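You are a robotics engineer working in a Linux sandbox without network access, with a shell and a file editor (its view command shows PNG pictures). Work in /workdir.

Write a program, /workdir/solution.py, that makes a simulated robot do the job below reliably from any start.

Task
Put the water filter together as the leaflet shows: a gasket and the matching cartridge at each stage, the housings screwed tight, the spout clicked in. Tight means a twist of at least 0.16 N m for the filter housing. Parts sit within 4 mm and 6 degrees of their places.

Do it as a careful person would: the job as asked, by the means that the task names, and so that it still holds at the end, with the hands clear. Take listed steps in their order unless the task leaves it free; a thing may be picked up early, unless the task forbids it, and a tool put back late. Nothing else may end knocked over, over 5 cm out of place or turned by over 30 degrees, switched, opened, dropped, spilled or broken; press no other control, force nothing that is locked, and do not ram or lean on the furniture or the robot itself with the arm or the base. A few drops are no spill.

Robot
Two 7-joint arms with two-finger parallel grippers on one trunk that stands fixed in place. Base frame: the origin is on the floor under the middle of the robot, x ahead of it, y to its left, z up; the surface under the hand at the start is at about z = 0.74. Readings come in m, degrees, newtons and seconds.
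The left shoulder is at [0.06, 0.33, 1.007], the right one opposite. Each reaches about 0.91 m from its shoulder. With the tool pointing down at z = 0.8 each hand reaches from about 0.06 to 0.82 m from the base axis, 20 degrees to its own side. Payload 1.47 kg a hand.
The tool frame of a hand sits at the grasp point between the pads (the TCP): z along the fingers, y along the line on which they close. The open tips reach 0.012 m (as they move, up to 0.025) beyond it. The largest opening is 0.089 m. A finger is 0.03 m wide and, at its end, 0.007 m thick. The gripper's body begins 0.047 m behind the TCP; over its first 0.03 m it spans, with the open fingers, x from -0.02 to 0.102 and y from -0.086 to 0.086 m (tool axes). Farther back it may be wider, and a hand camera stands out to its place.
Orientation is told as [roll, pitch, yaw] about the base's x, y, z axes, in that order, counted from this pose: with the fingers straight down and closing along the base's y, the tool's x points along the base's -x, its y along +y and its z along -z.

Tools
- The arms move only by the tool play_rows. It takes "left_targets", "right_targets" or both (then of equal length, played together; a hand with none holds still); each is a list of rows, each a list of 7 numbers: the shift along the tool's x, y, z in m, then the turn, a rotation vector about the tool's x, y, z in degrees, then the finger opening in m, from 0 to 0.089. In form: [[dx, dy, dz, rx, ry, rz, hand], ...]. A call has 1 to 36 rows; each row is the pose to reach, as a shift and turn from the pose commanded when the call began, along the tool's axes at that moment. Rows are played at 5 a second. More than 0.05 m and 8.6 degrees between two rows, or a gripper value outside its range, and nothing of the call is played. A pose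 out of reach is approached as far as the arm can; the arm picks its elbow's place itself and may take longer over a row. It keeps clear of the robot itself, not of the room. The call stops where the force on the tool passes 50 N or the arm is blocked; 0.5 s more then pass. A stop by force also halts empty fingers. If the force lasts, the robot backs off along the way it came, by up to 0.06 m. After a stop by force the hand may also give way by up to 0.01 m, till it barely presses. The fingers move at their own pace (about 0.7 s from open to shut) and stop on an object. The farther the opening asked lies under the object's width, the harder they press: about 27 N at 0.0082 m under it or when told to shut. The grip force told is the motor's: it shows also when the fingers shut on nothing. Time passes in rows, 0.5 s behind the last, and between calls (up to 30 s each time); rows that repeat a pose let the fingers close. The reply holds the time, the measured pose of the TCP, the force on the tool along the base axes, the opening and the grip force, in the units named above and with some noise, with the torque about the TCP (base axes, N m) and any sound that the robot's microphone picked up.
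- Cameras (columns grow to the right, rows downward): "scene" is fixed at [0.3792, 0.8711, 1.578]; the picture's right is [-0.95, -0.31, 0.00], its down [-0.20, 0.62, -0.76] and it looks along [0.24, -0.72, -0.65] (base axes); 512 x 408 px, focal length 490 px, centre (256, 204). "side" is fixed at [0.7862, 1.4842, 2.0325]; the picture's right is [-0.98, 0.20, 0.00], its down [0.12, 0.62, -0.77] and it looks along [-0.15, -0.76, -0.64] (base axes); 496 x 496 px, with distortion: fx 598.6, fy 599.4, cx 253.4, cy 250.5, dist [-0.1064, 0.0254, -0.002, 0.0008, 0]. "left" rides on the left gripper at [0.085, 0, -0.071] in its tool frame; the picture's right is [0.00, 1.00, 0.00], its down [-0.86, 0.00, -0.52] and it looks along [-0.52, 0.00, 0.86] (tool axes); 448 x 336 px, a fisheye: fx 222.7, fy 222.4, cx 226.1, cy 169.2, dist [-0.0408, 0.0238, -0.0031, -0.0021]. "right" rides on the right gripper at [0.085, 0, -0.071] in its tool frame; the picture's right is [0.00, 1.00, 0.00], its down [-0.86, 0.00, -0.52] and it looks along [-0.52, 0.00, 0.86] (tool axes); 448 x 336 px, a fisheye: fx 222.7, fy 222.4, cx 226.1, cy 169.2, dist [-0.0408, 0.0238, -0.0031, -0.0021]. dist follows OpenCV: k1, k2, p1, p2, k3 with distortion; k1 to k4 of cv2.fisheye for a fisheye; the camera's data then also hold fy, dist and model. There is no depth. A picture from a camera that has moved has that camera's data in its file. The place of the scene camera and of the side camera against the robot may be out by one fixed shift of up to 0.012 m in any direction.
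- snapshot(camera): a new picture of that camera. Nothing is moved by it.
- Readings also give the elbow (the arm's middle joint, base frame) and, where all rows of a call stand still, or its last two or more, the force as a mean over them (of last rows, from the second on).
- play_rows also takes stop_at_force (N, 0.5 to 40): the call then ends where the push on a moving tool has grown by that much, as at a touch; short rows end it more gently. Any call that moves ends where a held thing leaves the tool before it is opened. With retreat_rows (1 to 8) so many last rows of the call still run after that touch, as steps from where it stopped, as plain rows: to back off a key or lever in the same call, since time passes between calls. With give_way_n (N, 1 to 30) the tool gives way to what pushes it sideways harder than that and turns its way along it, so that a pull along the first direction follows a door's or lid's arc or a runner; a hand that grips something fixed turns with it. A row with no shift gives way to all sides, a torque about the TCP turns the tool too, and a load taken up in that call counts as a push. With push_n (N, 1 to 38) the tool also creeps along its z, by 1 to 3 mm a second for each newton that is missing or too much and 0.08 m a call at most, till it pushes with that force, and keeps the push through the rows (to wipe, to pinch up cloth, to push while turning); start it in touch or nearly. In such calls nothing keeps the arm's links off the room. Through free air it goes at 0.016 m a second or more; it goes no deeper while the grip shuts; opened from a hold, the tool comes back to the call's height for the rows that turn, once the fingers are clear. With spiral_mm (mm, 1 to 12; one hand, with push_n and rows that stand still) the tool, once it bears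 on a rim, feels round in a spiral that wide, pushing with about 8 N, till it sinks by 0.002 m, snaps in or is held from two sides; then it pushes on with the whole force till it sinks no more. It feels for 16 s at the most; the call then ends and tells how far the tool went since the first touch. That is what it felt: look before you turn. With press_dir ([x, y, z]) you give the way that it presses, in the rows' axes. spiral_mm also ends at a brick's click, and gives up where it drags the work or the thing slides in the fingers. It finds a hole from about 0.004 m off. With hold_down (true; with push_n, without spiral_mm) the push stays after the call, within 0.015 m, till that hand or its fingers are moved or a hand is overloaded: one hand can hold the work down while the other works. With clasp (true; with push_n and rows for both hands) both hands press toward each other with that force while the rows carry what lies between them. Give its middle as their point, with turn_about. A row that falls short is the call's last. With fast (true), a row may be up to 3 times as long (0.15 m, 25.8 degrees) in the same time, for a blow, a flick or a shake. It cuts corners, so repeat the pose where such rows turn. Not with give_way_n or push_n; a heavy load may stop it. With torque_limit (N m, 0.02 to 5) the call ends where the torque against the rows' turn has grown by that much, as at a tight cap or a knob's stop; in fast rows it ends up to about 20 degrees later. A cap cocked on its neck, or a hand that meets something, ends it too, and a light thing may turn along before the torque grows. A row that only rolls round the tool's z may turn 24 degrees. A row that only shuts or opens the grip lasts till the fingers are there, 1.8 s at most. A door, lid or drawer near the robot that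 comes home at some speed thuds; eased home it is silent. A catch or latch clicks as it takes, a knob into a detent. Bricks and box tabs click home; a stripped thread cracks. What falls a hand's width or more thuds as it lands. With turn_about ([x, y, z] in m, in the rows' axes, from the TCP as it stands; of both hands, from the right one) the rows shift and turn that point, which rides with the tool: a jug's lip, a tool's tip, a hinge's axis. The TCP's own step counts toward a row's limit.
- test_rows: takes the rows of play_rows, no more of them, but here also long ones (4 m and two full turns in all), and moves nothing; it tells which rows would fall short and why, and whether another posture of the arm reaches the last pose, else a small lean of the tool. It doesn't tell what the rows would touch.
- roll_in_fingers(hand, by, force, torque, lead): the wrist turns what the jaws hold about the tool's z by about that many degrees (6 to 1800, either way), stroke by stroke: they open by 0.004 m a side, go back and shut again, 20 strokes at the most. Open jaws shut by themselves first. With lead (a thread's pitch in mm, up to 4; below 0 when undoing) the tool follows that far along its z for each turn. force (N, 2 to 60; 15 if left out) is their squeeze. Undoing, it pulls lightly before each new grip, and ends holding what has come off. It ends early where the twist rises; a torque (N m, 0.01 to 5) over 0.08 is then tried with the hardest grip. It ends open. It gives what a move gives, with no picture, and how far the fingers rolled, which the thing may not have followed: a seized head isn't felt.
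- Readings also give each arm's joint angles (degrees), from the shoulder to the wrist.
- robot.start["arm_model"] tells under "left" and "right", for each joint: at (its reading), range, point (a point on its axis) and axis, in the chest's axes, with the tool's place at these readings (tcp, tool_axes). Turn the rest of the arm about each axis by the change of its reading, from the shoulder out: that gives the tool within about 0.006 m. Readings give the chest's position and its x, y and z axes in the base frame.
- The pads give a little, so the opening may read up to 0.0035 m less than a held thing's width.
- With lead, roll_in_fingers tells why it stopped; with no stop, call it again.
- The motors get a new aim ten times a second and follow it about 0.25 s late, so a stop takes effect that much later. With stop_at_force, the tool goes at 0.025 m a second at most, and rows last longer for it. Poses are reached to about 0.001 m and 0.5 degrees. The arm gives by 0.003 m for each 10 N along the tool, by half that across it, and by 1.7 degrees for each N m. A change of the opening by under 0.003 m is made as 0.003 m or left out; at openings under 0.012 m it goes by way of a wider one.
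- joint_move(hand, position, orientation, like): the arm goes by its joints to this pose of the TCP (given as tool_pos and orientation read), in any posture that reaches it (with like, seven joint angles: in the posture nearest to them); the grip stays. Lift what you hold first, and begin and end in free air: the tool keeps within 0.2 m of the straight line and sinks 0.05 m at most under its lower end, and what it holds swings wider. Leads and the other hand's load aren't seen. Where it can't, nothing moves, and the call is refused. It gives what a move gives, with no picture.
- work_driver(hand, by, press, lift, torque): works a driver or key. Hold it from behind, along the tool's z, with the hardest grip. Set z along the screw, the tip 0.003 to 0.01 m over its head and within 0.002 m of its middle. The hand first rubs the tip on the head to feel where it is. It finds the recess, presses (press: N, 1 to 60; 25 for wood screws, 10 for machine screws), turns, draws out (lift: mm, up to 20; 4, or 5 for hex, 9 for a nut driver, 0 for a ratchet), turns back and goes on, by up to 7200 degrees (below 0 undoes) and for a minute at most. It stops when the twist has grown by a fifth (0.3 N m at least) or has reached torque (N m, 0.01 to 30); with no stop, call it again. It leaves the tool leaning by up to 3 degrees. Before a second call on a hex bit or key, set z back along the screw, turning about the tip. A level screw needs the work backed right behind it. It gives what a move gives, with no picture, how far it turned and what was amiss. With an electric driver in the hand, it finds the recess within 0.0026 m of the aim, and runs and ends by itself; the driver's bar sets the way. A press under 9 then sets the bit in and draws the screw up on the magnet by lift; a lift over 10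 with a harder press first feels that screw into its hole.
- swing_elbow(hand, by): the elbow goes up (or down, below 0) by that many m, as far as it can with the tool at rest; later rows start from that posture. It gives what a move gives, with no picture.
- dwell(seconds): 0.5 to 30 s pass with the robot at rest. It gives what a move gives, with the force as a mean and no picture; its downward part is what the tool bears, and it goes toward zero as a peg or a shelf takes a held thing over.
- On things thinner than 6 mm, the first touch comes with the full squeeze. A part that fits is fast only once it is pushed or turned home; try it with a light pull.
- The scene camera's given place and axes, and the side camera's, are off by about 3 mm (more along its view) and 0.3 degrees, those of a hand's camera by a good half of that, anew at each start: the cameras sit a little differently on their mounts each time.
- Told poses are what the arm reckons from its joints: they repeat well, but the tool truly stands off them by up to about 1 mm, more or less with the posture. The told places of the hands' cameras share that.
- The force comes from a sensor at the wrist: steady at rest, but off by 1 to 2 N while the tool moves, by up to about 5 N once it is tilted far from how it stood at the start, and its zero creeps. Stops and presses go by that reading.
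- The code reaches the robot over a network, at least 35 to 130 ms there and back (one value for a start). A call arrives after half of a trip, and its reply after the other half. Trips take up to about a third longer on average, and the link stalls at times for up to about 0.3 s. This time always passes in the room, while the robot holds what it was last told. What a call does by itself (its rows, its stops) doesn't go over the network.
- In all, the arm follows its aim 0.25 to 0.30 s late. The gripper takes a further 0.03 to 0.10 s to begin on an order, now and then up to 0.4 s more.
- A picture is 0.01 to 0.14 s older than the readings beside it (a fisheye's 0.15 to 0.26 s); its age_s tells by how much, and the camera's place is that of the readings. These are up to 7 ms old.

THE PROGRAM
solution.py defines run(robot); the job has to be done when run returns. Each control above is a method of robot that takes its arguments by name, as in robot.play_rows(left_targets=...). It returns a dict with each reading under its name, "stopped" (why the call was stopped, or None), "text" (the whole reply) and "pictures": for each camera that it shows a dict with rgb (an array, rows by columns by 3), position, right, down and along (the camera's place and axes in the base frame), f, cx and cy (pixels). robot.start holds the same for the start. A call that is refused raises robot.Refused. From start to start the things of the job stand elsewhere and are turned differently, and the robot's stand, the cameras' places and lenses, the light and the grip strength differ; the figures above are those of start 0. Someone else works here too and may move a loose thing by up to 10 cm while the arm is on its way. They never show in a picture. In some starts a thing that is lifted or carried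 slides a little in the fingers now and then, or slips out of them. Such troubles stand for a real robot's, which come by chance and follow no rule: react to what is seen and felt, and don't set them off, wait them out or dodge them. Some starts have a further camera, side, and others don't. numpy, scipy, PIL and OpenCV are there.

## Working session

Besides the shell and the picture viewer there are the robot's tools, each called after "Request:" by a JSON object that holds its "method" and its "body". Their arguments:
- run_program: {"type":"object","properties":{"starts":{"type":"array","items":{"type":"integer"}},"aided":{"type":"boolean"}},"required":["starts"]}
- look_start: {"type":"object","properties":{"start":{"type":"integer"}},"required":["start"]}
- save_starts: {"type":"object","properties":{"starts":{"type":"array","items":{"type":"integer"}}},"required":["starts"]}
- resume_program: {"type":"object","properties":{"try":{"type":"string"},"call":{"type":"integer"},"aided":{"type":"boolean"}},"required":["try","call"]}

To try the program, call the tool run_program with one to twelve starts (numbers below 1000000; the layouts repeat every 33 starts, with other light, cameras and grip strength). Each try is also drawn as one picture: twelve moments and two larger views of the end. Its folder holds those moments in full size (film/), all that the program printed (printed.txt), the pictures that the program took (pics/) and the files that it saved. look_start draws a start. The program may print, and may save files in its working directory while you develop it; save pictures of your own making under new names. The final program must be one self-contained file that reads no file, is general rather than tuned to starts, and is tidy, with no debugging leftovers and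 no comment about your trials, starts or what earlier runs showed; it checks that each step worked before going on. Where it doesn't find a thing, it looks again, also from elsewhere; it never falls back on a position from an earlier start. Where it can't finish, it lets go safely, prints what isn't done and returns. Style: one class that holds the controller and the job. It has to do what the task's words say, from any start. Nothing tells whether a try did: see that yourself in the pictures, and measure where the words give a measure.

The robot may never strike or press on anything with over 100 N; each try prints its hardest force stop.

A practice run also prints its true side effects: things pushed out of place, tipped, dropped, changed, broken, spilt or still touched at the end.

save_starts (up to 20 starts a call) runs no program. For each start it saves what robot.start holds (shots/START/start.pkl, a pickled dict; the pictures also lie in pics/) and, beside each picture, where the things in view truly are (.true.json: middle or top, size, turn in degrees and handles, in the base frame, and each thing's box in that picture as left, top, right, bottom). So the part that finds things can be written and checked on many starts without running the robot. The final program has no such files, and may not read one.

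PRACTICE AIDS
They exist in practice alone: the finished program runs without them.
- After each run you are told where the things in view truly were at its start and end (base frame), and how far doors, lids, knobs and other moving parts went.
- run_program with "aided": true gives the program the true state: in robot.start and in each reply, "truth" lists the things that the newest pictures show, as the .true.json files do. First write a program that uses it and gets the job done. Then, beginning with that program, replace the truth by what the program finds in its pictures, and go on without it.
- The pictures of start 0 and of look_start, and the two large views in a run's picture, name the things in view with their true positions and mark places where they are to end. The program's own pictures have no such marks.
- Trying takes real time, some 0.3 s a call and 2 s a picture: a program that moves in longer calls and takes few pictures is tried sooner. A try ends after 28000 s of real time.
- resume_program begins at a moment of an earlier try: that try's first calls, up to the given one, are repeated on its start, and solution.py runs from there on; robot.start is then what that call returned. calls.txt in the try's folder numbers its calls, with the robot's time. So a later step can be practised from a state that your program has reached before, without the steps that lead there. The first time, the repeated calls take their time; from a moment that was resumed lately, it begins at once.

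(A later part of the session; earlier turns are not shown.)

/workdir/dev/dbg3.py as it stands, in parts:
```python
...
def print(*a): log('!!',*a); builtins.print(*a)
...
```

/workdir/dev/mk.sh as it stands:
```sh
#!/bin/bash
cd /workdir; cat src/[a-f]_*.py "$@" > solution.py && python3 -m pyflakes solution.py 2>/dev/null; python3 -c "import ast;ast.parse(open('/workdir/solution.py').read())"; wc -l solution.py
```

Request:
{"method": "run_program", "body": {"starts": [200,201,202,203,207,211,216,219,224,226,228,230]}}

```text
start 200: the program ran to its end; ended at 1003 s after 569 calls; force stops 0; side effects: none; picture: runs/039_start200/film.png
truly, at the start (base frame, m): rubber gasket middle [0.664, 0.493, 0.755], turned -90.0 degrees; sediment cartridge middle [0.73, 0.384, 0.791], turned 170.0 degrees; rubber gasket middle [0.665, 0.405, 0.755], turned -90.0 degrees; carbon cartridge middle [0.756, 0.309, 0.791], turned 96.0 degrees; rubber gasket middle [0.665, 0.317, 0.755], turned -90.0 degrees; mineral cartridge middle [0.748, 0.493, 0.791], turned -90.0 degrees; filter housing middle [0.735, -0.14, 0.804], turned -100.0 degrees; filter housing middle [0.758, -0.235, 0.773], turned -96.0 degrees; filter housing middle [0.74, -0.331, 0.804], turned -86.0 degrees; gooseneck spout middle [0.621, -0.206, 0.837], turned -86.0 degrees
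truly, at the end (base frame, m): rubber gasket middle [0.647, 0.206, 0.775], turned -136.0 degrees; sediment cartridge middle [0.647, 0.206, 0.835], turned 153.0 degrees; rubber gasket middle [0.645, 0.119, 0.775], turned -122.0 degrees; carbon cartridge middle [0.645, 0.118, 0.835], turned -76.0 degrees; rubber gasket middle [0.642, 0.031, 0.775], turned -91.0 degrees; mineral cartridge middle [0.643, 0.03, 0.835], turned -137.0 degrees; filter housing middle [0.647, 0.206, 0.838], turned -39.0 degrees; filter housing middle [0.642, 0.03, 0.838], turned -143.0 degrees; filter housing middle [0.645, 0.118, 0.838], turned -45.0 degrees; gooseneck spout middle [0.612, -0.046, 0.867], turned -90.0 degrees; parts tray middle [0.707, 0.405, 0.746], turned -90.0 degrees
Trouble: the left arm was stopped: stopped in row 3 (left hand): the held thing left the tool; the commanded pose is now the measured one.
Trouble: the carbon slipped out of the fingers.
The water filter is put together.

start 201: the program ran to its end; ended at 893 s after 476 calls; force stops 0; side effects: none; picture: runs/039_start201/film.png
truly, at the start (base frame, m): rubber gasket middle [0.645, 0.511, 0.755], turned -86.0 degrees; sediment cartridge middle [0.735, 0.429, 0.791], turned -86.0 degrees; rubber gasket middle [0.652, 0.423, 0.755], turned -86.0 degrees; carbon cartridge middle [0.718, 0.368, 0.791], turned -11.0 degrees; rubber gasket middle [0.658, 0.335, 0.755], turned -86.0 degrees; mineral cartridge middle [0.73, 0.538, 0.791], turned -92.0 degrees; filter housing middle [0.763, -0.198, 0.804], turned -96.0 degrees; filter housing middle [0.753, -0.286, 0.804], turned -96.0 degrees; filter housing middle [0.675, -0.325, 0.773], turned -100.0 degrees; gooseneck spout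 middle [0.648, -0.23, 0.837], turned -96.0 degrees
truly, at the end (base frame, m): rubber gasket middle [0.646, 0.208, 0.775], turned -137.0 degrees; sediment cartridge middle [0.646, 0.207, 0.835], turned -106.0 degrees; rubber gasket middle [0.644, 0.119, 0.775], turned -136.0 degrees; carbon cartridge middle [0.644, 0.118, 0.835], turned -32.0 degrees; rubber gasket middle [0.642, 0.031, 0.775], turned -121.0 degrees; mineral cartridge middle [0.642, 0.031, 0.835], turned -144.0 degrees; filter housing middle [0.646, 0.207, 0.838], turned -39.0 degrees; filter housing middle [0.644, 0.119, 0.838], turned -54.0 degrees; filter housing middle [0.642, 0.031, 0.838], turned -144.0 degrees; gooseneck spout middle [0.612, -0.045, 0.867], turned -90.0 degrees; parts tray middle [0.694, 0.426, 0.746], turned -86.0 degrees
The water filter is put together.

start 202: the program ran to its end; ended at 957 s after 520 calls; force stops 0; side effects: none; picture: runs/039_start202/film.png
truly, at the start (base frame, m): rubber gasket middle [0.661, 0.524, 0.755], turned -90.0 degrees; sediment cartridge middle [0.744, 0.436, 0.791], turned -90.0 degrees; rubber gasket middle [0.66, 0.436, 0.755], turned -90.0 degrees; carbon cartridge middle [0.744, 0.348, 0.791], turned -90.0 degrees; rubber gasket middle [0.66, 0.348, 0.755], turned -90.0 degrees; mineral cartridge middle [0.731, 0.508, 0.791], turned -5.0 degrees; filter housing middle [0.753, -0.19, 0.804], turned -94.0 degrees; filter housing middle [0.747, -0.278, 0.804], turned -94.0 degrees; filter housing middle [0.711, -0.371, 0.773], turned 172.0 degrees; gooseneck spout middle [0.64, -0.225, 0.837], turned -94.0 degrees
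truly, at the end (base frame, m): rubber gasket middle [0.646, 0.207, 0.775], turned -136.0 degrees; sediment cartridge middle [0.646, 0.207, 0.835], turned -121.0 degrees; rubber gasket middle [0.645, 0.118, 0.775], turned -150.0 degrees; carbon cartridge middle [0.644, 0.118, 0.835], turned -105.0 degrees; rubber gasket middle [0.644, 0.031, 0.775], turned -90.0 degrees; mineral cartridge middle [0.643, 0.031, 0.835], turned -59.0 degrees; filter housing middle [0.646, 0.207, 0.838], turned -40.0 degrees; filter housing middle [0.645, 0.119, 0.838], turned -60.0 degrees; filter housing middle [0.643, 0.031, 0.838], turned -144.0 degrees; gooseneck spout middle [0.614, -0.045, 0.867], turned -90.0 degrees; parts tray middle [0.703, 0.436, 0.746], turned -90.0 degrees
truly, parts that move: tall freezer door turns from 0 (shut) to 112 (open) degrees: 0 at the start, 0 to 0 on the way, 0 at the end
Trouble: the left arm was stopped: stopped in row 6 (left hand): the held thing left the tool; the commanded pose is now the measured one.
Trouble: the gasket slipped out of the fingers.
Trouble: the gasket is not seen to sit in its place.
The water filter is put together.

start 203: the program ran to its end; ended at 985 s after 551 calls; force stops 0; side effects: none; picture: runs/039_start203/film.png
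truly, at the start (base frame, m): rubber gasket middle [0.663, 0.404, 0.755], turned -90.0 degrees; sediment cartridge middle [0.736, 0.312, 0.791], turned -135.0 degrees; rubber gasket middle [0.663, 0.316, 0.755], turned -90.0 degrees; carbon cartridge middle [0.725, 0.206, 0.791], turned -81.0 degrees; rubber gasket middle [0.663, 0.228, 0.755], turned -90.0 degrees; mineral cartridge middle [0.752, 0.38, 0.791], turned 39.0 degrees; filter housing middle [0.795, -0.295, 0.804], turned -37.0 degrees; filter housing middle [0.757, -0.376, 0.804], turned -107.0 degrees; filter housing middle [0.708, -0.434, 0.773], turned -15.0 degrees; gooseneck spout middle [0.655, -0.296, 0.837], turned -107.0 degrees
truly, at the end (base frame, m): rubber gasket middle [0.645, 0.107, 0.775], turned -91.0 degrees; sediment cartridge middle [0.646, 0.106, 0.835], turned -150.0 degrees; rubber gasket middle [0.645, 0.019, 0.775], turned -90.0 degrees; carbon cartridge middle [0.645, 0.019, 0.835], turned -97.0 degrees; rubber gasket middle [0.645, -0.069, 0.775], turned -16.0 degrees; mineral cartridge middle [0.645, -0.07, 0.835], turned 29.0 degrees; filter housing middle [0.646, 0.107, 0.838], turned 2.0 degrees; filter housing middle [0.645, 0.019, 0.838], turned -62.0 degrees; filter housing middle [0.644, -0.069, 0.838], turned 139.0 degrees; gooseneck spout middle [0.615, -0.146, 0.867], turned -89.0 degrees
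Trouble: the fingers missed the gasket.
Trouble: the mineral slipped out of the fingers.
The water filter is put together.

start 207: the program ran to its end; ended at 887 s after 486 calls; force stops 0; side effects: none; picture: runs/039_start207/film.png
truly, at the start (base frame, m): rubber gasket middle [0.688, 0.462, 0.755], turned -92.0 degrees; sediment cartridge middle [0.769, 0.371, 0.791], turned -92.0 degrees; rubber gasket middle [0.685, 0.374, 0.755], turned -92.0 degrees; carbon cartridge middle [0.764, 0.308, 0.791], turned -67.0 degrees; rubber gasket middle [0.683, 0.286, 0.755], turned -92.0 degrees; mineral cartridge middle [0.771, 0.459, 0.791], turned -92.0 degrees; filter housing middle [0.735, -0.203, 0.804], turned -90.0 degrees; filter housing middle [0.714, -0.29, 0.773], turned -169.0 degrees; filter housing middle [0.735, -0.379, 0.804], turned -90.0 degrees; gooseneck spout middle [0.625, -0.247, 0.837], turned -90.0 degrees; filter base middle [0.645, 0.038, 0.772], turned -90.0 degrees; parts tray middle [0.705, -0.291, 0.759], turned -90.0 degrees; parts tray middle [0.727, 0.373, 0.746], turned -92.0 degrees
truly, at the end (base frame, m): rubber gasket middle [0.649, 0.157, 0.775], turned -137.0 degrees; sediment cartridge middle [0.648, 0.157, 0.835], turned -122.0 degrees; rubber gasket middle [0.646, 0.069, 0.775], turned -92.0 degrees; carbon cartridge middle [0.645, 0.069, 0.835], turned -67.0 degrees; rubber gasket middle [0.643, -0.018, 0.775], turned -92.0 degrees; mineral cartridge middle [0.643, -0.019, 0.835], turned -137.0 degrees; filter housing middle [0.648, 0.157, 0.838], turned -54.0 degrees; filter housing middle [0.643, -0.019, 0.838], turned -144.0 degrees; filter housing middle [0.645, 0.069, 0.838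], turned -25.0 degrees; gooseneck spout middle [0.612, -0.095, 0.867], turned -90.0 degrees
The water filter is put together.

start 211: the program ran to its end; ended at 1005 s after 545 calls; force stops 0; side effects: none; picture: runs/039_start211/film.png
truly, at the start (base frame, m): rubber gasket middle [0.663, 0.404, 0.755], turned -90.0 degrees; sediment cartridge middle [0.734, 0.283, 0.791], turned -45.0 degrees; rubber gasket middle [0.663, 0.316, 0.755], turned -90.0 degrees; carbon cartridge middle [0.747, 0.228, 0.791], turned -90.0 degrees; rubber gasket middle [0.663, 0.228, 0.755], turned -90.0 degrees; mineral cartridge middle [0.747, 0.404, 0.791], turned -90.0 degrees; filter housing middle [0.726, -0.231, 0.773], turned -173.0 degrees; filter housing middle [0.738, -0.33, 0.804], turned -91.0 degrees; filter housing middle [0.692, -0.432, 0.773], turned 175.0 degrees; gooseneck spout middle [0.628, -0.284, 0.837], turned -91.0 degrees
truly, at the end (base frame, m): rubber gasket middle [0.649, 0.106, 0.775], turned -137.0 degrees; sediment cartridge middle [0.649, 0.106, 0.835], turned -61.0 degrees; rubber gasket middle [0.646, 0.018, 0.775], turned -123.0 degrees; carbon cartridge middle [0.645, 0.018, 0.835], turned -110.0 degrees; rubber gasket middle [0.641, -0.07, 0.775], turned -107.0 degrees; mineral cartridge middle [0.641, -0.07, 0.835], turned -138.0 degrees; filter housing middle [0.645, 0.018, 0.838], turned 63.0 degrees; filter housing middle [0.649, 0.106, 0.838], turned -53.0 degrees; filter housing middle [0.641, -0.07, 0.838], turned -144.0 degrees; gooseneck spout middle [0.609, -0.145, 0.867], turned -92.0 degrees
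Trouble: the carbon slipped out of the fingers.
The water filter is put together.

start 216: the program ran to its end; ended at 943 s after 484 calls; force stops 0; side effects: none; picture: runs/039_start216/film.png
truly, at the start (base frame, m): rubber gasket middle [0.653, 0.351, 0.755], turned -89.0 degrees; sediment cartridge middle [0.749, 0.289, 0.791], turned 94.0 degrees; rubber gasket middle [0.654, 0.263, 0.755], turned -89.0 degrees; carbon cartridge middle [0.725, 0.192, 0.791], turned 52.0 degrees; rubber gasket middle [0.656, 0.175, 0.755], turned -89.0 degrees; mineral cartridge middle [0.737, 0.352, 0.791], turned -89.0 degrees; filter housing middle [0.747, -0.324, 0.804], turned -87.0 degrees; filter housing middle [0.753, -0.412, 0.804], turned -87.0 degrees; filter housing middle [0.713, -0.513, 0.773], turned -1.0 degrees; gooseneck spout middle [0.64, -0.375, 0.837], turned -86.0 degrees; parts tray middle [0.696, 0.264, 0.746], turned -89.0 degrees; filter base middle [0.645, -0.062, 0.772], turned -90.0 degrees
truly, at the end (base frame, m): rubber gasket middle [0.647, 0.057, 0.775], turned -91.0 degrees; sediment cartridge middle [0.647, 0.057, 0.835], turned 75.0 degrees; rubber gasket middle [0.645, -0.032, 0.775], turned -91.0 degrees; carbon cartridge middle [0.645, -0.032, 0.835], turned 52.0 degrees; rubber gasket middle [0.644, -0.119, 0.775], turned -106.0 degrees; mineral cartridge middle [0.644, -0.12, 0.835], turned -165.0 degrees; filter housing middle [0.647, 0.056, 0.838], turned -114.0 degrees; filter housing middle [0.645, -0.032, 0.838], turned -98.0 degrees; filter housing middle [0.644, -0.12, 0.838], turned 101.0 degrees; gooseneck spout middle [0.614, -0.196, 0.867], turned -90.0 degrees
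truly, parts that move: tall freezer door turns from 0 (shut) to 112 (open) degrees: 0 at the start, 0 to 0 on the way, 0 at the end
Trouble: the housing is not where it was.
The water filter is put together.

start 219: the program ran to its end; ended at 838 s after 450 calls; force stops 0; side effects: none; picture: runs/039_start219/film.png
truly, at the start (base frame, m): rubber gasket middle [0.662, 0.391, 0.755], turned -91.0 degrees; sediment cartridge middle [0.745, 0.302, 0.791], turned -91.0 degrees; rubber gasket middle [0.661, 0.303, 0.755], turned -91.0 degrees; carbon cartridge middle [0.755, 0.24, 0.791], turned -97.0 degrees; rubber gasket middle [0.66, 0.215, 0.755], turned -91.0 degrees; mineral cartridge middle [0.731, 0.382, 0.791], turned 126.0 degrees; filter housing middle [0.727, -0.259, 0.773], turned -143.0 degrees; filter housing middle [0.735, -0.341, 0.804], turned -90.0 degrees; filter housing middle [0.735, -0.429, 0.804], turned -90.0 degrees; gooseneck spout middle [0.625, -0.297, 0.837], turned -90.0 degrees; parts tray middle [0.703, 0.303, 0.746], turned -91.0 degrees; filter base middle [0.645, -0.012, 0.772], turned -90.0 degrees
truly, at the end (base frame, m): rubber gasket middle [0.645, 0.106, 0.775], turned -92.0 degrees; sediment cartridge middle [0.646, 0.106, 0.835], turned -106.0 degrees; rubber gasket middle [0.644, 0.018, 0.775], turned -92.0 degrees; carbon cartridge middle [0.645, 0.018, 0.835], turned -112.0 degrees; rubber gasket middle [0.642, -0.07, 0.775], turned -107.0 degrees; mineral cartridge middle [0.641, -0.069, 0.835], turned 80.0 degrees; filter housing middle [0.642, -0.07, 0.838], turned -131.0 degrees; filter housing middle [0.646, 0.106, 0.838], turned -99.0 degrees; filter housing middle [0.644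, 0.018, 0.838], turned -38.0 degrees; gooseneck spout middle [0.612, -0.146, 0.867], turned -90.0 degrees
The water filter is put together.

start 224: the program ran to its end; ended at 968 s after 501 calls; force stops 0; side effects: none; picture: runs/039_start224/film.png
truly, at the start (base frame, m): rubber gasket middle [0.667, 0.404, 0.755], turned -87.0 degrees; sediment cartridge middle [0.767, 0.366, 0.791], turned 146.0 degrees; rubber gasket middle [0.672, 0.316, 0.755], turned -87.0 degrees; carbon cartridge middle [0.761, 0.233, 0.791], turned -87.0 degrees; rubber gasket middle [0.677, 0.228, 0.755], turned -87.0 degrees; mineral cartridge middle [0.747, 0.43, 0.791], turned 56.0 degrees; filter housing middle [0.754, -0.299, 0.804], turned -90.0 degrees; filter housing middle [0.754, -0.387, 0.804], turned -90.0 degrees; filter housing middle [0.716, -0.464, 0.773], turned 178.0 degrees; gooseneck spout middle [0.644, -0.343, 0.837], turned -90.0 degrees; tall freezer door middle [0.599, -0.899, 0.744], turned to -0.0 degrees (shut 0.0, open 112.0)
truly, at the end (base frame, m): rubber gasket middle [0.648, 0.107, 0.775], turned -92.0 degrees; sediment cartridge middle [0.649, 0.107, 0.835], turned 108.0 degrees; rubber gasket middle [0.645, 0.019, 0.775], turned -93.0 degrees; carbon cartridge middle [0.645, 0.019, 0.835], turned -107.0 degrees; rubber gasket middle [0.642, -0.068, 0.775], turned -107.0 degrees; mineral cartridge middle [0.642, -0.069, 0.835], turned 12.0 degrees; filter housing middle [0.648, 0.107, 0.838], turned -86.0 degrees; filter housing middle [0.645, 0.019, 0.838], turned -25.0 degrees; filter housing middle [0.642, -0.069, 0.838], turned -144.0 degrees; gooseneck spout middle [0.61, -0.144, 0.867], turned -91.0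 degrees
truly, parts that move: tall freezer door turns from 0 (shut) to 112 (open) degrees: -0 at the start, -0 to -0 on the way, -0 at the end
Trouble: the fingers missed the gasket.
The water filter is put together.

start 226: the program ran to its end; ended at 1152 s after 666 calls; force stops 0; side effects: none; picture: runs/039_start226/film.png
truly, at the start (base frame, m): rubber gasket middle [0.67, 0.42, 0.755], turned -93.0 degrees; sediment cartridge middle [0.73, 0.345, 0.791], turned -156.0 degrees; rubber gasket middle [0.665, 0.332, 0.755], turned -93.0 degrees; carbon cartridge middle [0.726, 0.264, 0.791], turned 142.0 degrees; rubber gasket middle [0.661, 0.244, 0.755], turned -93.0 degrees; mineral cartridge middle [0.754, 0.415, 0.791], turned -93.0 degrees; filter housing middle [0.722, -0.262, 0.773], turned -176.0 degrees; filter housing middle [0.748, -0.355, 0.804], turned -80.0 degrees; filter housing middle [0.74, -0.447, 0.773], turned 174.0 degrees; gooseneck spout middle [0.632, -0.331, 0.837], turned -80.0 degrees
truly, at the end (base frame, m): rubber gasket middle [0.646, 0.106, 0.775], turned -136.0 degrees; sediment cartridge middle [0.646, 0.105, 0.835], turned -169.0 degrees; rubber gasket middle [0.645, 0.017, 0.775], turned -151.0 degrees; carbon cartridge middle [0.645, 0.018, 0.835], turned 117.0 degrees; rubber gasket middle [0.644, -0.07, 0.775], turned -133.0 degrees; mineral cartridge middle [0.643, -0.07, 0.835], turned -136.0 degrees; filter housing middle [0.645, 0.018, 0.838], turned -35.0 degrees; filter housing middle [0.647, 0.106, 0.838], turned -40.0 degrees; filter housing middle [0.643, -0.07, 0.838], turned -143.0 degrees; gooseneck spout middle [0.613, -0.146, 0.867], turned -90.0 degrees
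Trouble: the gasket slipped out of the fingers.
Trouble: the fingers missed the gasket's wall.
Trouble: the housing is not where it was.
The water filter is put together.

start 228: the program ran to its end; ended at 2206 s after 1701 calls; force stops 0; side effects: purifier jar1 on the floor; picture: runs/039_start228/film.png
truly, at the start (base frame, m): rubber gasket middle [0.667, 0.439, 0.755], turned -92.0 degrees; sediment cartridge middle [0.749, 0.349, 0.791], turned -92.0 degrees; rubber gasket middle [0.665, 0.351, 0.755], turned -92.0 degrees; carbon cartridge middle [0.746, 0.261, 0.791], turned -92.0 degrees; rubber gasket middle [0.662, 0.263, 0.755], turned -92.0 degrees; mineral cartridge middle [0.772, 0.457, 0.791], turned 129.0 degrees; filter housing middle [0.717, -0.29, 0.773], turned -60.0 degrees; filter housing middle [0.744, -0.378, 0.804], turned -80.0 degrees; filter housing middle [0.712, -0.47, 0.773], turned -13.0 degrees; gooseneck spout middle [0.628, -0.354, 0.837], turned -80.0 degrees; filter base middle [0.645, -0.012, 0.772], turned -90.0 degrees
truly, at the end (base frame, m): rubber gasket middle [0.646, 0.106, 0.775], turned -136.0 degrees; sediment cartridge middle [0.646, 0.106, 0.835], turned -116.0 degrees; rubber gasket middle [0.645, 0.019, 0.775], turned -91.0 degrees; carbon cartridge middle [0.645, 0.018, 0.835], turned -120.0 degrees; rubber gasket middle [0.644, -0.069, 0.775], turned -105.0 degrees; mineral cartridge middle [0.645, -0.069, 0.835], turned 85.0 degrees; filter housing middle [0.646, 0.107, 0.838], turned -162.0 degrees; filter housing middle [0.624, 0.15, 0.029], turned -55.0 degrees; filter housing middle [0.645, 0.019, 0.838], turned -173.0 degrees; gooseneck spout middle [0.628, -0.354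, 0.837], turned -80.0 degrees
truly, parts that move: tall freezer door turns from 0 (shut) to 112 (open) degrees: 0 at the start, 0 to 0 on the way, 0 at the end
Trouble: the fingers missed the gasket.
Trouble: the housing slipped out of the fingers.
Trouble: no housing is to be found.
Trouble: no housing is to be found.
Trouble: no housing is to be found.
Trouble: no housing is to be found.
Trouble: no housing is to be found.
Trouble: no housing is to be found.
Trouble: no housing is to be found.
Trouble: no housing is to be found.
Trouble: no housing is to be found.
Trouble: no housing is to be found.
Not done: put on the right housing, tighten the right housing, click the spout in.

start 230: the program ran to its end; ended at 905 s after 493 calls; force stops 0; side effects: none; picture: runs/039_start230/film.png
truly, at the start (base frame, m): rubber gasket middle [0.68, 0.355, 0.755], turned -97.0 degrees; sediment cartridge middle [0.753, 0.258, 0.791], turned -97.0 degrees; rubber gasket middle [0.67, 0.267, 0.755], turned -97.0 degrees; carbon cartridge middle [0.743, 0.17, 0.791], turned -97.0 degrees; rubber gasket middle [0.66, 0.18, 0.755], turned -97.0 degrees; mineral cartridge middle [0.763, 0.345, 0.791], turned -97.0 degrees; filter housing middle [0.746, -0.312, 0.804], turned -86.0 degrees; filter housing middle [0.695, -0.417, 0.773], turned 61.0 degrees; filter housing middle [0.757, -0.488, 0.804], turned -86.0 degrees; gooseneck spout middle [0.638, -0.363, 0.837], turned -86.0 degrees; filter base middle [0.645, -0.062, 0.772], turned -90.0 degrees
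truly, at the end (base frame, m): rubber gasket middle [0.646, 0.057, 0.775], turned -91.0 degrees; sediment cartridge middle [0.647, 0.057, 0.835], turned -121.0 degrees; rubber gasket middle [0.645, -0.031, 0.775], turned -91.0 degrees; carbon cartridge middle [0.645, -0.031, 0.835], turned -102.0 degrees; rubber gasket middle [0.644, -0.118, 0.775], turned -105.0 degrees; mineral cartridge middle [0.644, -0.118, 0.835], turned -139.0 degrees; filter housing middle [0.646, 0.057, 0.838], turned -8.0 degrees; filter housing middle [0.644, -0.119, 0.838], turned -144.0 degrees; filter housing middle [0.645, -0.031, 0.838], turned -84.0 degrees; gooseneck spout middle [0.615, -0.195, 0.867], turned -90.0 degrees
Trouble: the housing slipped out of the fingers.
The water filter is put together.
```

```bash
cd /workdir && cp solution.py final_039.py && grep -n "" runs/039_start228/calls.txt | sed -n '440,540p' | cut -c1-170; dev/mk.sh dev/dbg3.py
```

```text
440:440 579.8 s play_rows
441:441 581.9 s play_rows
442:442 584.3 s play_rows
443:443 586.1 s play_rows
444:444 587.9 s play_rows
445:445 590.2 s play_rows
446:446 594.2 s joint_move
447:447 594.2 s test_rows
448:448 598.8 s play_rows
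449:449 600.2 s play_rows
450:450 600.3 s snapshot
451:451 600.4 s test_rows
452:452 602.4 s play_rows
453:453 602.4 s snapshot
454:454 602.5 s test_rows
455:455 604.5 s play_rows
456:456 604.6 s snapshot
457:457 605.4 s test_rows
458:458 608.6 s play_rows
459:459 608.7 s test_rows
460:460 613.3 s play_rows
461:461 617.9 s play_rows
462:462 619.0 s play_rows
463:463 619.1 s snapshot
464:464 619.2 s test_rows
465:465 621.2 s play_rows
466:466 621.2 s snapshot
467:467 621.4 s test_rows
468:468 623.3 s play_rows
469:469 623.4 s snapshot
470:470 624.8 s test_rows
471:471 627.5 s play_rows
472:472 627.6 s test_rows
473:473 631.8 s play_rows
474:474 631.9 s snapshot
475:475 632.0 s test_rows
476:476 633.9 s play_rows
477:477 634.0 s snapshot
478:478 634.1 s test_rows
479:479 636.1 s play_rows
480:480 636.1 s snapshot
481:481 638.3 s test_rows
482:482 641.5 s play_rows
483:483 641.5 s snapshot
484:484 641.6 s test_rows
485:485 643.4 s play_rows
486:486 643.5 s snapshot
487:487 643.6 s test_rows
488:488 645.6 s play_rows
489:489 645.6 s snapshot
490:490 645.8 s test_rows
491:491 647.7 s play_rows
492:492 647.8 s snapshot
493:493 649.0 s test_rows
494:494 652.0 s play_rows
495:495 652.0 s test_rows
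496:496 656.2 s play_rows
497:497 656.3 s snapshot
498:498 656.4 s test_rows
499:499 658.2 s play_rows
500:500 658.3 s snapshot
501:501 658.4 s test_rows
502:502 660.4 s play_rows
503:503 660.4 s snapshot
504:504 660.5 s test_rows
505:505 662.5 s play_rows
506:506 662.6 s snapshot
507:507 663.9 s test_rows
508:508 666.6 s play_rows
509:509 666.7 s test_rows
510:510 671.5 s play_rows
511:511 672.5 s play_rows
512:512 672.5 s snapshot
513:513 673.9 s play_rows
514:514 677.1 s joint_move
515:515 677.2 s test_rows
516:516 679.7 s play_rows
517:517 679.8 s snapshot
518:518 679.9 s test_rows
519:519 681.9 s play_rows
520:520 681.9 s snapshot
521:521 682.0 s test_rows
522:522 684.0 s play_rows
523:523 684.1 s snapshot
524:524 687.9 s test_rows
525:525 690.6 s play_rows
526:526 690.6 s test_rows
527:527 694.0 s play_rows
528:528 694.0 s snapshot
529:529 694.1 s test_rows
530:530 695.3 s play_rows
531:531 695.4 s snapshot
532:532 695.5 s test_rows
533:533 696.9 s play_rows
534:534 698.1 s play_rows
535:535 699.2 s play_rows
536:536 700.4 s play_rows
537:537 702.8 s play_rows
538:538 704.6 s play_rows
539:539 705.7 s play_rows
540:540 705.9 s test_rows
1635 solution.py
```

View /workdir/runs/039_start228/film.png

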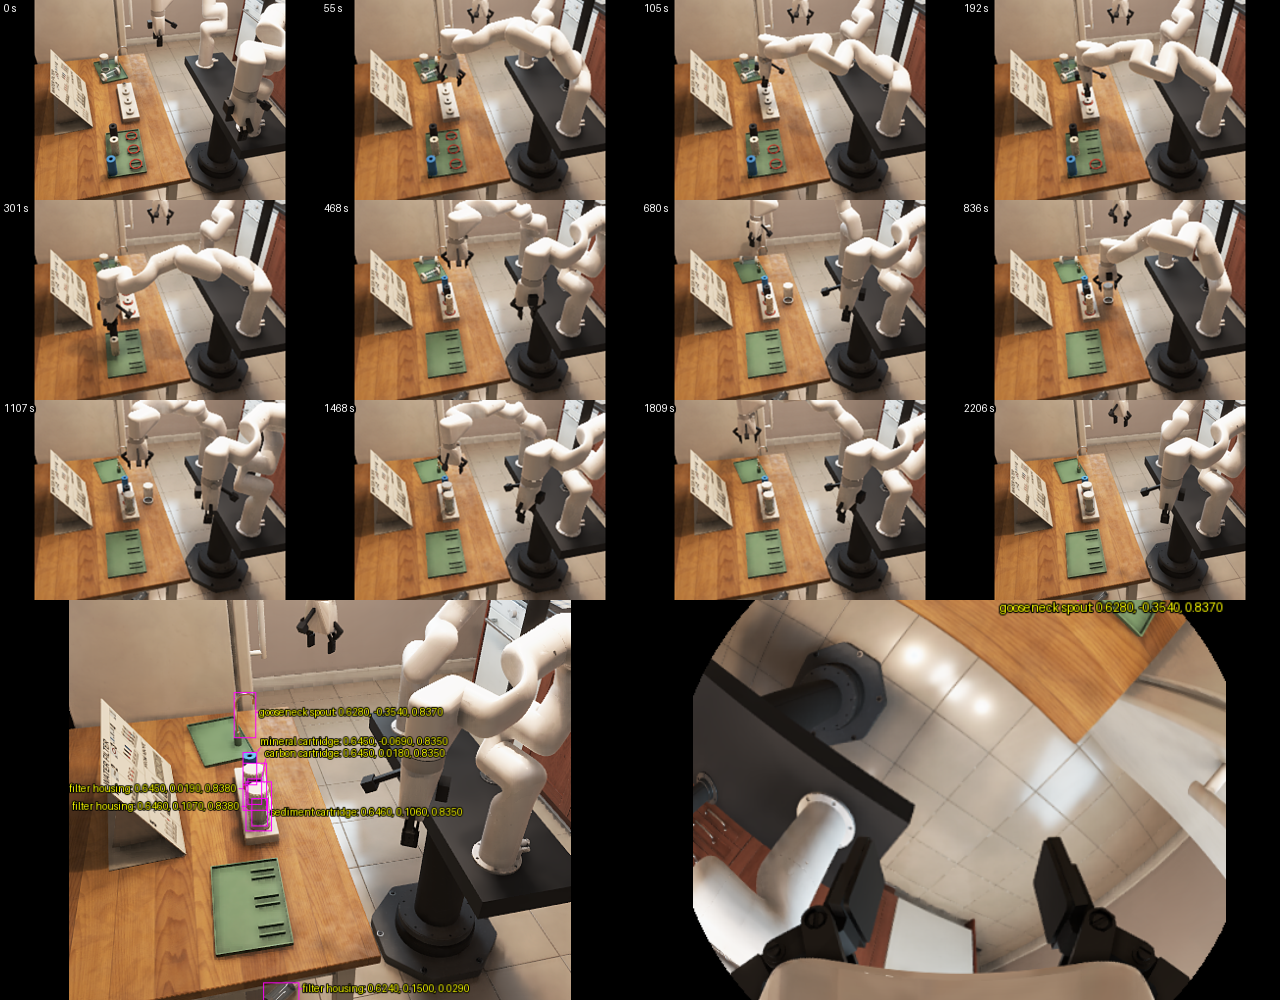

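Request:
{"method": "run_program", "body": {"starts": [228,203,224,226], "aided": true}}

```text
start 228: the program ran to its end; ended at 906 s after 484 calls; force stops 0; side effects: none; picture: runs/040_start228/film.png
truly, at the start (base frame, m): rubber gasket middle [0.667, 0.439, 0.755], turned -92.0 degrees; sediment cartridge middle [0.749, 0.349, 0.791], turned -92.0 degrees; rubber gasket middle [0.665, 0.351, 0.755], turned -92.0 degrees; carbon cartridge middle [0.746, 0.261, 0.791], turned -92.0 degrees; rubber gasket middle [0.662, 0.263, 0.755], turned -92.0 degrees; mineral cartridge middle [0.772, 0.457, 0.791], turned 129.0 degrees; filter housing middle [0.717, -0.29, 0.773], turned -60.0 degrees; filter housing middle [0.744, -0.378, 0.804], turned -80.0 degrees; filter housing middle [0.712, -0.47, 0.773], turned -13.0 degrees; gooseneck spout middle [0.628, -0.354, 0.837], turned -80.0 degrees; filter base middle [0.645, -0.012, 0.772], turned -90.0 degrees
truly, at the end (base frame, m): rubber gasket middle [0.644, 0.107, 0.775], turned -135.0 degrees; sediment cartridge middle [0.644, 0.106, 0.835], turned -105.0 degrees; rubber gasket middle [0.644, 0.018, 0.775], turned -90.0 degrees; carbon cartridge middle [0.644, 0.017, 0.835], turned -120.0 degrees; rubber gasket middle [0.643, -0.07, 0.775], turned -105.0 degrees; mineral cartridge middle [0.644, -0.07, 0.835], turned 85.0 degrees; filter housing middle [0.644, 0.018, 0.838], turned -126.0 degrees; filter housing middle [0.644, 0.106, 0.838], turned -39.0 degrees; filter housing middle [0.643, -0.07, 0.838], turned -143.0 degrees; gooseneck spout middle [0.614, -0.146, 0.867], turned -90.0 degrees
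truly, parts that move: tall freezer door turns from 0 (shut) to 112 (open) degrees: 0 at the start, 0 to 0 on the way, 0 at the end
The water filter is put together.

start 203: the program ran to its end; ended at 975 s after 555 calls; force stops 0; side effects: none; picture: runs/040_start203/film.png
truly, at the start (base frame, m): rubber gasket middle [0.663, 0.404, 0.755], turned -90.0 degrees; sediment cartridge middle [0.736, 0.312, 0.791], turned -135.0 degrees; rubber gasket middle [0.663, 0.316, 0.755], turned -90.0 degrees; carbon cartridge middle [0.725, 0.206, 0.791], turned -81.0 degrees; rubber gasket middle [0.663, 0.228, 0.755], turned -90.0 degrees; mineral cartridge middle [0.752, 0.38, 0.791], turned 39.0 degrees; filter housing middle [0.795, -0.295, 0.804], turned -37.0 degrees; filter housing middle [0.757, -0.376, 0.804], turned -107.0 degrees; filter housing middle [0.708, -0.434, 0.773], turned -15.0 degrees; gooseneck spout middle [0.655, -0.296, 0.837], turned -107.0 degrees
truly, at the end (base frame, m): rubber gasket middle [0.646, 0.105, 0.775], turned -136.0 degrees; sediment cartridge middle [0.646, 0.106, 0.835], turned -157.0 degrees; rubber gasket middle [0.645, 0.018, 0.775], turned -151.0 degrees; carbon cartridge middle [0.645, 0.019, 0.835], turned 59.0 degrees; rubber gasket middle [0.643, -0.07, 0.775], turned -16.0 degrees; mineral cartridge middle [0.644, -0.07, 0.835], turned -8.0 degrees; filter housing middle [0.646, 0.106, 0.838], turned 17.0 degrees; filter housing middle [0.645, 0.018, 0.838], turned -69.0 degrees; filter housing middle [0.644, -0.07, 0.838], turned 137.0 degrees; gooseneck spout middle [0.614, -0.146, 0.867], turned -90.0 degrees
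Trouble: the carbon slipped out of the fingers.
The water filter is put together.

start 224: the program ran to its end; ended at 878 s after 449 calls; force stops 0; side effects: none; picture: runs/040_start224/film.png
truly, at the start (base frame, m): rubber gasket middle [0.667, 0.404, 0.755], turned -87.0 degrees; sediment cartridge middle [0.767, 0.366, 0.791], turned 146.0 degrees; rubber gasket middle [0.672, 0.316, 0.755], turned -87.0 degrees; carbon cartridge middle [0.761, 0.233, 0.791], turned -87.0 degrees; rubber gasket middle [0.677, 0.228, 0.755], turned -87.0 degrees; mineral cartridge middle [0.747, 0.43, 0.791], turned 56.0 degrees; filter housing middle [0.754, -0.299, 0.804], turned -90.0 degrees; filter housing middle [0.754, -0.387, 0.804], turned -90.0 degrees; filter housing middle [0.716, -0.464, 0.773], turned 178.0 degrees; gooseneck spout middle [0.644, -0.343, 0.837], turned -90.0 degrees; tall freezer door middle [0.599, -0.899, 0.744], turned to -0.0 degrees (shut 0.0, open 112.0)
truly, at the end (base frame, m): rubber gasket middle [0.647, 0.107, 0.775], turned -138.0 degrees; sediment cartridge middle [0.647, 0.106, 0.835], turned 126.0 degrees; rubber gasket middle [0.643, 0.018, 0.775], turned -122.0 degrees; carbon cartridge middle [0.644, 0.019, 0.835], turned -122.0 degrees; rubber gasket middle [0.641, -0.069, 0.775], turned -108.0 degrees; mineral cartridge middle [0.641, -0.069, 0.835], turned 22.0 degrees; filter housing middle [0.647, 0.106, 0.838], turned -85.0 degrees; filter housing middle [0.644, 0.018, 0.838], turned -24.0 degrees; filter housing middle [0.64, -0.069, 0.838], turned -147.0 degrees; gooseneck spout middle [0.609, -0.145, 0.867], turned -91.0 degrees
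truly, parts that move: tall freezer door turns from 0 (shut) to 112 (open) degrees: -0 at the start, -0 to -0 on the way, -0 at the end
The water filter is put together.

start 226: the program ran to its end; ended at 1144 s after 676 calls; force stops 0; side effects: none; picture: runs/040_start226/film.png
truly, at the start (base frame, m): rubber gasket middle [0.67, 0.42, 0.755], turned -93.0 degrees; sediment cartridge middle [0.73, 0.345, 0.791], turned -156.0 degrees; rubber gasket middle [0.665, 0.332, 0.755], turned -93.0 degrees; carbon cartridge middle [0.726, 0.264, 0.791], turned 142.0 degrees; rubber gasket middle [0.661, 0.244, 0.755], turned -93.0 degrees; mineral cartridge middle [0.754, 0.415, 0.791], turned -93.0 degrees; filter housing middle [0.722, -0.262, 0.773], turned -176.0 degrees; filter housing middle [0.748, -0.355, 0.804], turned -80.0 degrees; filter housing middle [0.74, -0.447, 0.773], turned 174.0 degrees; gooseneck spout middle [0.632, -0.331, 0.837], turned -80.0 degrees
truly, at the end (base frame, m): rubber gasket middle [0.646, 0.107, 0.775], turned -137.0 degrees; sediment cartridge middle [0.646, 0.105, 0.835], turned 179.0 degrees; rubber gasket middle [0.645, 0.018, 0.775], turned -152.0 degrees; carbon cartridge middle [0.644, 0.017, 0.835], turned 108.0 degrees; rubber gasket middle [0.642, -0.07, 0.775], turned -17.0 degrees; mineral cartridge middle [0.641, -0.07, 0.835], turned -31.0 degrees; filter housing middle [0.644, 0.018, 0.838], turned -144.0 degrees; filter housing middle [0.647, 0.106, 0.838], turned -41.0 degrees; filter housing middle [0.642, -0.07, 0.838], turned -147.0 degrees; gooseneck spout middle [0.612, -0.147, 0.867], turned -89.0 degrees
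Trouble: the mineral slipped out of the fingers.
Trouble: the mineral is not where it was.
Trouble: the carbon slipped out of the fingers.
Trouble: the sediment slipped out of the fingers.
The water filter is put together.
```

```bash
cd /workdir/runs/039_start228 && ls; ls pics | wc -l; ls pics | sed -n '1,6p;100,104p'; ls film; cat pics/$(ls pics | grep json | sed -n 40p); echo; awk '{printf "%s:%s:%s ", $1,$2,substr($4,1,4)} END{print ""}' calls.txt | fold -w 4000 | head -1 | cut -c1-2600; grep -h "grip left gasket" ../040_*/log.txt ../038_*/log.txt | cut -c1-120
```

```text
calls.txt
film
film.png
pics
printed.txt
solution.py
862
000_left.json
000_left.png
000_right.json
000_right.png
000_scene.json
000_scene.png
1075_left.png
1080_right.json
1080_right.png
1083_right.json
1083_right.png
00_0s.png
01_55s.png
02_105s.png
03_192s.png
04_301s.png
05_468s.png
06_680s.png
07_836s.png
08_1107s.png
09_1468s.png
10_1809s.png
11_2206s.png
{"position": [0.5853, -0.2826, 1.0345], "right": [0.576, 0.8175, -0.0002], "down": [0.6357, -0.4477, 0.6288], "along": [0.514, -0.3622, -0.7776], "f": 222.7, "cx": 226.1, "cy": 169.2, "fy": 222.4, "dist": [-0.0408, 0.0238, -0.0031, -0.0021], "model": "fisheye", "age_s": 0.218}
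1:0.1:test 2:1.7:play 3:1.8:test 4:2.9:play 5:3.0:snap 6:3.3:test 7:7.9:play 8:12.7:play 9:12.7:snap 10:14.9:join 11:15.0:snap 12:17.4:join 13:17.4:snap 14:19.9:join 15:20.0:snap 16:22.4:join 17:22.4:snap 18:22.6:test 19:24.9:play 20:25.0:snap 21:25.1:test 22:27.1:play 23:27.1:snap 24:27.3:test 25:29.2:play 26:29.3:snap 27:29.4:test 28:32.2:play 29:32.2:test 30:36.8:play 31:41.4:play 32:42.8:play 33:42.8:snap 34:43.2:test 35:48.0:play 36:52.6:play 37:52.6:snap 38:54.9:join 39:54.9:snap 40:57.3:join 41:57.4:snap 42:59.7:join 43:59.8:snap 44:62.1:join 45:62.1:snap 46:62.3:test 47:64.5:play 48:64.5:snap 49:64.6:test 50:66.8:play 51:66.9:snap 52:67.0:test 53:69.0:play 54:69.0:snap 55:74.9:test 56:78.3:play 57:78.4:snap 58:79.2:test 59:81.3:play 60:81.4:snap 61:81.5:test 62:82.7:play 63:82.8:snap 64:82.9:test 65:84.3:play 66:85.5:play 67:86.6:play 68:87.8:play 69:90.0:play 70:92.0:play 71:93.3:play 72:93.5:test 73:99.6:play 74:100.6:play 75:100.7:snap 76:101.9:play 77:103.1:play 78:104.2:play 79:105.4:play 80:107.8:play 81:109.0:play 82:109.0:snap 83:110.5:play 84:111.7:play 85:112.9:play 86:114.0:play 87:116.8:play 88:118.3:play 89:120.3:play 90:120.4:snap 91:121.8:test 92:124.8:play 93:124.8:snap 94:124.9:test 95:126.1:play 96:126.2:snap 97:126.3:test 98:127.7:play 99:128.8:play 100:130.0:play 101:131.2:play 102:133.6:play 103:135.5:play 104:137.1:play 105:139.4:play 106:139.5:test 107:142.0:play 108:142.1:snap 109:142.2:test 110:144.5:play 111:144.6:snap 112:145.4:test 113:147.9:play 114:148.0:snap 115:148.1:test 116:150.1:play 117:150.1:snap 118:150.2:test 119:152.2:play 120:152.3:snap 121:153.8:test 122:157.2:play 123:157.2:snap 124:157.4:test 125:158.5:play 126:158.6:snap 127:158.7:test 128:160.1:play 129:162.5:play 130:164.5:play 131:165.6:play 132:165.8:test 133:172.0:play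 134:172.9:play 135:173.0:snap 136:174.2:play 137:175.4:play 138:176.6:play 139:177.7:play 140:180.1:play 141:181.3:play 142:181.3:snap 143:182.8:play 144:184.0:play 145:185.2:play 146:186.3:play 147:189.1:play 148:190.7:play 149:192.5:play 150:192.5:snap 151:193.9:test 152:198.5:play 153:203.1:play 154:204.9:play 155:205.0:snap 156:205.1:test 157:206.3:play 158:206.3:snap 159:206.4:test 160:207.8:play 161:209.0:play 162:210.2:play 163:211.3:play 164:213.7:play 165:215.7:play 166:216.9:play 167:217.0:test 168:221.0:play 169:222.0:play 170:222.1:snap 171:223.3:play 172:224.4:play 173:225.6:play 174:226.8:play 175:229.7:play 176:230.8:play 177:230.9:snap 178:232.3:play 179:233.6:play 180:234.8:play 181:236.0:play 182:238.7:play 183:240.3:play 184:242.1:play 185:242.1:snap 186:243.1:tes
   101/70 grip left gasket lean 4 twist 189 gap 0.0327 2.1 miss [-0.0 -0.2 1.2] Fz 2.8
   145/103 grip left gasket lean 0 twist 1 gap 0.0312 3.9 miss [-0.6 0.0 0.6] Fz 3.1
   185/133 grip left gasket lean 0 twist 352 gap 0.0312 3.2 miss [0.4 -0.7 0.6] Fz 1.9
   102/69 grip left gasket lean 4 twist 13 gap 0.0329 2.3 miss [1.0 0.1 0.9] Fz 2.6
   147/100 grip left gasket lean 0 twist 184 gap 0.0329 2.5 miss [-0.6 0.2 0.5] Fz 1.1
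   195/133 grip left gasket lean 0 twist 356 gap 0.0329 2.5 miss [0.2 0.7 1.2] Fz 3.0
   96/69 grip left gasket lean 4 twist 184 gap 0.0333 2.3 miss [0.2 -0.5 0.9] Fz 2.2
   133/96 grip left gasket lean 0 twist 356 gap 0.0333 2.0 miss [-0.3 0.0 0.5] Fz 2.0
   174/127 grip left gasket lean 0 twist 348 gap 0.0333 2.2 miss [0.3 -0.1 0.7] Fz 2.5
   91/70 grip left gasket lean 4 twist 4 gap 0.0331 3.0 miss [0.7 -0.5 0.9] Fz 2.6
   127/97 grip left gasket lean 0 twist 356 gap 0.0317 2.4 miss [0.0 -0.2 1.0] Fz 2.6
   174/128 grip left gasket lean 0 twist 347 gap 0.0308 2.9 miss [-0.2 0.1 0.2] Fz 1.2
   99/70 grip left gasket lean 4 twist 14 gap 0.0328 2.1 miss [0.6 -1.1 0.3] Fz 2.2
   235/171 grip left gasket lean 4 twist 6 gap 0.0328 2.8 miss [-0.3 0.5 0.7] Fz 2.5
   313/224 grip left gasket lean 0 twist 357 gap 0.0328 2.4 miss [0.4 0.4 1.7] Fz 1.9
   359/259 grip left gasket's wall lean 0 twist 76 gap 0.0112 27.2 miss [-0.0 0.4 -1.9] Fz -0.3
   106/70 grip left gasket lean 4 twist 189 gap 0.0326 2.2 miss [0.7 0.4 1.3] Fz 2.9
   249/174 grip left gasket lean 4 twist 1 gap 0.0326 2.0 miss [0.2 -0.3 1.6] Fz 2.4
   322/227 grip left gasket lean 0 twist 353 gap 0.0326 2.0 miss [-0.4 -0.0 0.6] Fz 2.0
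   362/259 grip left gasket's wall lean 0 twist 71 gap 0.0109 28.1 miss [0.5 -0.2 -2.6] Fz 0.3
   102/72 grip left gasket lean 8 twist 7 gap 0.0326 2.3 miss [0.0 -0.4 0.0] Fz 2.2
   246/177 grip left gasket lean 8 twist 359 gap 0.0326 2.5 miss [0.4 -0.5 2.2] Fz 2.1
   332/234 grip left gasket lean 0 twist 351 gap 0.0333 1.8 miss [-1.0 -0.2 0.2] Fz 2.2
   375/269 grip left gasket's wall lean 0 twist 84 gap 0.0099 27.6 miss [-0.1 0.4 -2.1] Fz 2.5
   96/71 grip left gasket lean 16 twist 20 gap 0.0333 2.1 miss [-0.6 -0.2 0.8] Fz 1.5
   242/173 grip left gasket lean 16 twist 11 gap 0.0326 2.4 miss [0.5 0.2 1.1] Fz 1.7
   325/230 grip left gasket lean 0 twist 182 gap 0.0333 2.5 miss [0.3 -0.3 0.8] Fz 2.7
   367/263 grip left gasket's wall lean 0 twist 81 gap 0.0112 22.6 miss [-0.3 0.3 -2.5] Fz 0.3
   105/72 grip left gasket lean 4 twist 9 gap 0.0332 2.7 miss [0.5 0.2 0.6] Fz 2.7
   152/110 grip left gasket lean 4 twist 181 gap 0.0332 2.5 miss [0.5 0.2 0.2] Fz 2.2
   226/158 grip left gasket lean 0 twist 353 gap 0.0332 2.8 miss [0.1 0.7 1.6] Fz 2.8
   268/192 grip left gasket's wall lean 0 twist 71 gap 0.0108 19.5 miss [0.0 -0.2 -2.7] Fz 0.4
   104/72 grip left gasket lean 0 twist 349 gap 0.0332 1.9 miss [0.6 0.3 0.9] Fz 1.9
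   240/173 grip left gasket lean 0 twist 341 gap 0.0332 2.6 miss [0.1 0.2 1.1] Fz 2.3
   314/224 grip left gasket lean 0 twist 334 gap 0.0332 1.8 miss [0.1 -0.3 0.4] Fz 1.5
   357/259 grip left gasket's wall lean 10 twist 114 gap 0.0111 21.6 miss [-0.2 -0.1 -2.3] Fz -0.3
```

```bash
cd /workdir && cat > dev/probe.py <<'E'
import numpy as np
def run(robot):
    r=robot.start
    for h in ('left','right'): print(h,r[h+'_tool_pos'],r[h+'_orientation'],r[h+'_finger_gap'],r[h+'_finger_force'],r[h+'_wrist_force'])
    print(r.get('stopped'))
    for cam in ('left','scene'):
        q=robot.snapshot(camera=cam)
        print([(t['name'][:10],t['centre'],t['tilt']) for t in q.get('truth',[]) if 'gasket' in t['name'] or 'housing' in t['name']])
    q=robot.dwell(seconds=1.0); print(q['left_finger_gap'],q['left_finger_force'])
E
cp dev/probe.py solution.py; for s in 203 224; do awk '{printf "%s:%s:%s ", $1,$2,substr($4,1,4)} END{print ""}' runs/039_start$s/calls.txt | cut -c800-2700; done
```

```text
8:snap 64:95.9:test 65:97.1:play 66:97.1:snap 67:97.3:test 68:98.6:play 69:99.8:play 70:101.0:play 71:102.1:play 72:104.3:play 73:106.5:play 74:107.6:play 75:107.7:test 76:113.7:play 77:114.7:play 78:114.7:snap 79:115.9:play 80:117.1:play 81:118.3:play 82:119.5:play 83:122.3:play 84:123.5:play 85:123.6:snap 86:125.1:play 87:126.2:play 88:127.4:play 89:128.6:play 90:131.1:play 91:132.7:play 92:134.7:play 93:134.7:snap 94:136.1:test 95:139.6:play 96:139.7:snap 97:139.8:test 98:141.0:play 99:141.0:snap 100:141.1:test 101:142.5:play 102:143.7:play 103:144.8:play 104:146.0:play 105:148.4:play 106:150.8:play 107:152.2:play 108:154.4:play 109:154.4:test 110:156.8:play 111:156.8:snap 112:156.9:test 113:161.5:play 114:165.9:play 115:165.9:snap 116:166.8:test 117:169.3:play 118:169.4:snap 119:169.5:test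 120:171.4:play 121:171.5:snap 122:171.6:test 123:173.6:play 124:173.7:snap 125:176.0:test 126:179.2:play 127:179.2:snap 128:179.4:test 129:180.5:play 130:180.6:snap 131:180.7:test 132:182.0:play 133:183.2:play 134:185.6:play 135:187.6:play 136:188.7:play 137:188.8:test 138:194.8:play 139:195.8:play 140:195.8:snap 141:197.1:play 142:198.2:play 143:199.4:play 144:200.6:play 145:203.5:play 146:204.6:play 147:204.7:snap 148:206.1:play 149:207.2:play 150:208.4:play 151:209.6:play 152:212.1:play 153:213.7:play 154:215.5:play 155:215.5:snap 156:217.0:test 157:220.3:play 158:220.4:snap 159:220.5:test 160:222.4:play 161:222.5:snap 162:222.6:test 163:223.9:play 164:225.1:play 165:226.3:play 166:227.4:play 167:229.8:play 168:231.8:play 169:232.9:play 170:233.1:test 171:239.1:play 172:240.0:play 173:240.1:snap 174:241.3:play 175:242.4:play 176:243.6:play 177:244.8:play 178:247.1:play 179:248.3:play 180:248.3:snap 181:249.7:play 182:250.9:play 183:252.1:play 184:253.2:play 185:255.8:play 186:257.6:play 187:259.3:play 188:259.4:snap 189:260.4:test 190:262.6:play 191:262.6:snap 192:262.7:test 1
0:test 64:100.2:play 65:100.3:snap 66:100.5:test 67:101.9:play 68:103.2:play 69:104.4:play 70:105.7:play 71:107.9:play 72:110.2:play 73:111.4:play 74:111.6:test 75:117.7:play 76:118.7:play 77:118.8:snap 78:120.1:play 79:121.3:play 80:122.6:play 81:123.8:play 82:126.3:play 83:127.5:play 84:127.7:snap 85:129.3:play 86:132.1:play 87:133.8:play 88:135.6:play 89:135.7:snap 90:137.9:test 91:142.5:play 92:144.4:play 93:144.5:snap 94:144.7:test 95:145.9:play 96:146.0:snap 97:146.2:test 98:147.6:play 99:148.9:play 100:150.1:play 101:151.4:play 102:153.8:play 103:156.1:play 104:157.9:play 105:160.2:play 106:160.3:test 107:164.9:play 108:165.0:snap 109:165.2:test 110:169.8:play 111:174.3:play 112:174.4:snap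 113:175.6:test 114:178.1:play 115:178.2:snap 116:178.3:test 117:180.4:play 118:180.5:snap 119:180.7:test 120:182.7:play 121:182.8:snap 122:185.1:test 123:188.3:play 124:188.5:snap 125:188.6:test 126:189.9:play 127:190.0:snap 128:190.2:test 129:191.6:play 130:192.8:play 131:194.1:play 132:195.3:play 133:197.8:play 134:199.6:play 135:200.9:play 136:201.1:test 137:207.1:play 138:208.2:play 139:208.3:snap 140:209.5:play 141:210.8:play 142:212.0:play 143:213.2:play 144:215.7:play 145:216.9:play 146:217.1:snap 147:218.6:play 148:219.8:play 149:221.1:play 150:222.3:play 151:224.9:play 152:226.6:play 153:228.4:play 154:228.6:snap 155:229.8:test 156:232.6:play 157:232.8:snap 158:232.9:test 159:234.2:play 160:234.3:snap 161:234.4:test 162:235.9:play 163:237.1:play 164:238.3:play 165:239.6:play 166:242.0:play 167:244.1:play 168:245.3:play 169:245.5:test 170:249.3:play 171:250.4:play 172:250.5:snap 173:251.8:play 174:253.0:play 175:254.3:play 176:255.5:play 177:258.0:play 178:259.2:play 179:259.3:snap 180:260.8:play 181:262.0:play 182:263.3:play 183:264.5:play 184:267.1:play 185:268.8:play 186:270.8:play 187:271.0:snap 188:272.1:test 189:274.7:play 190:274.8:snap 191:275.0:test 192:276.3:
```

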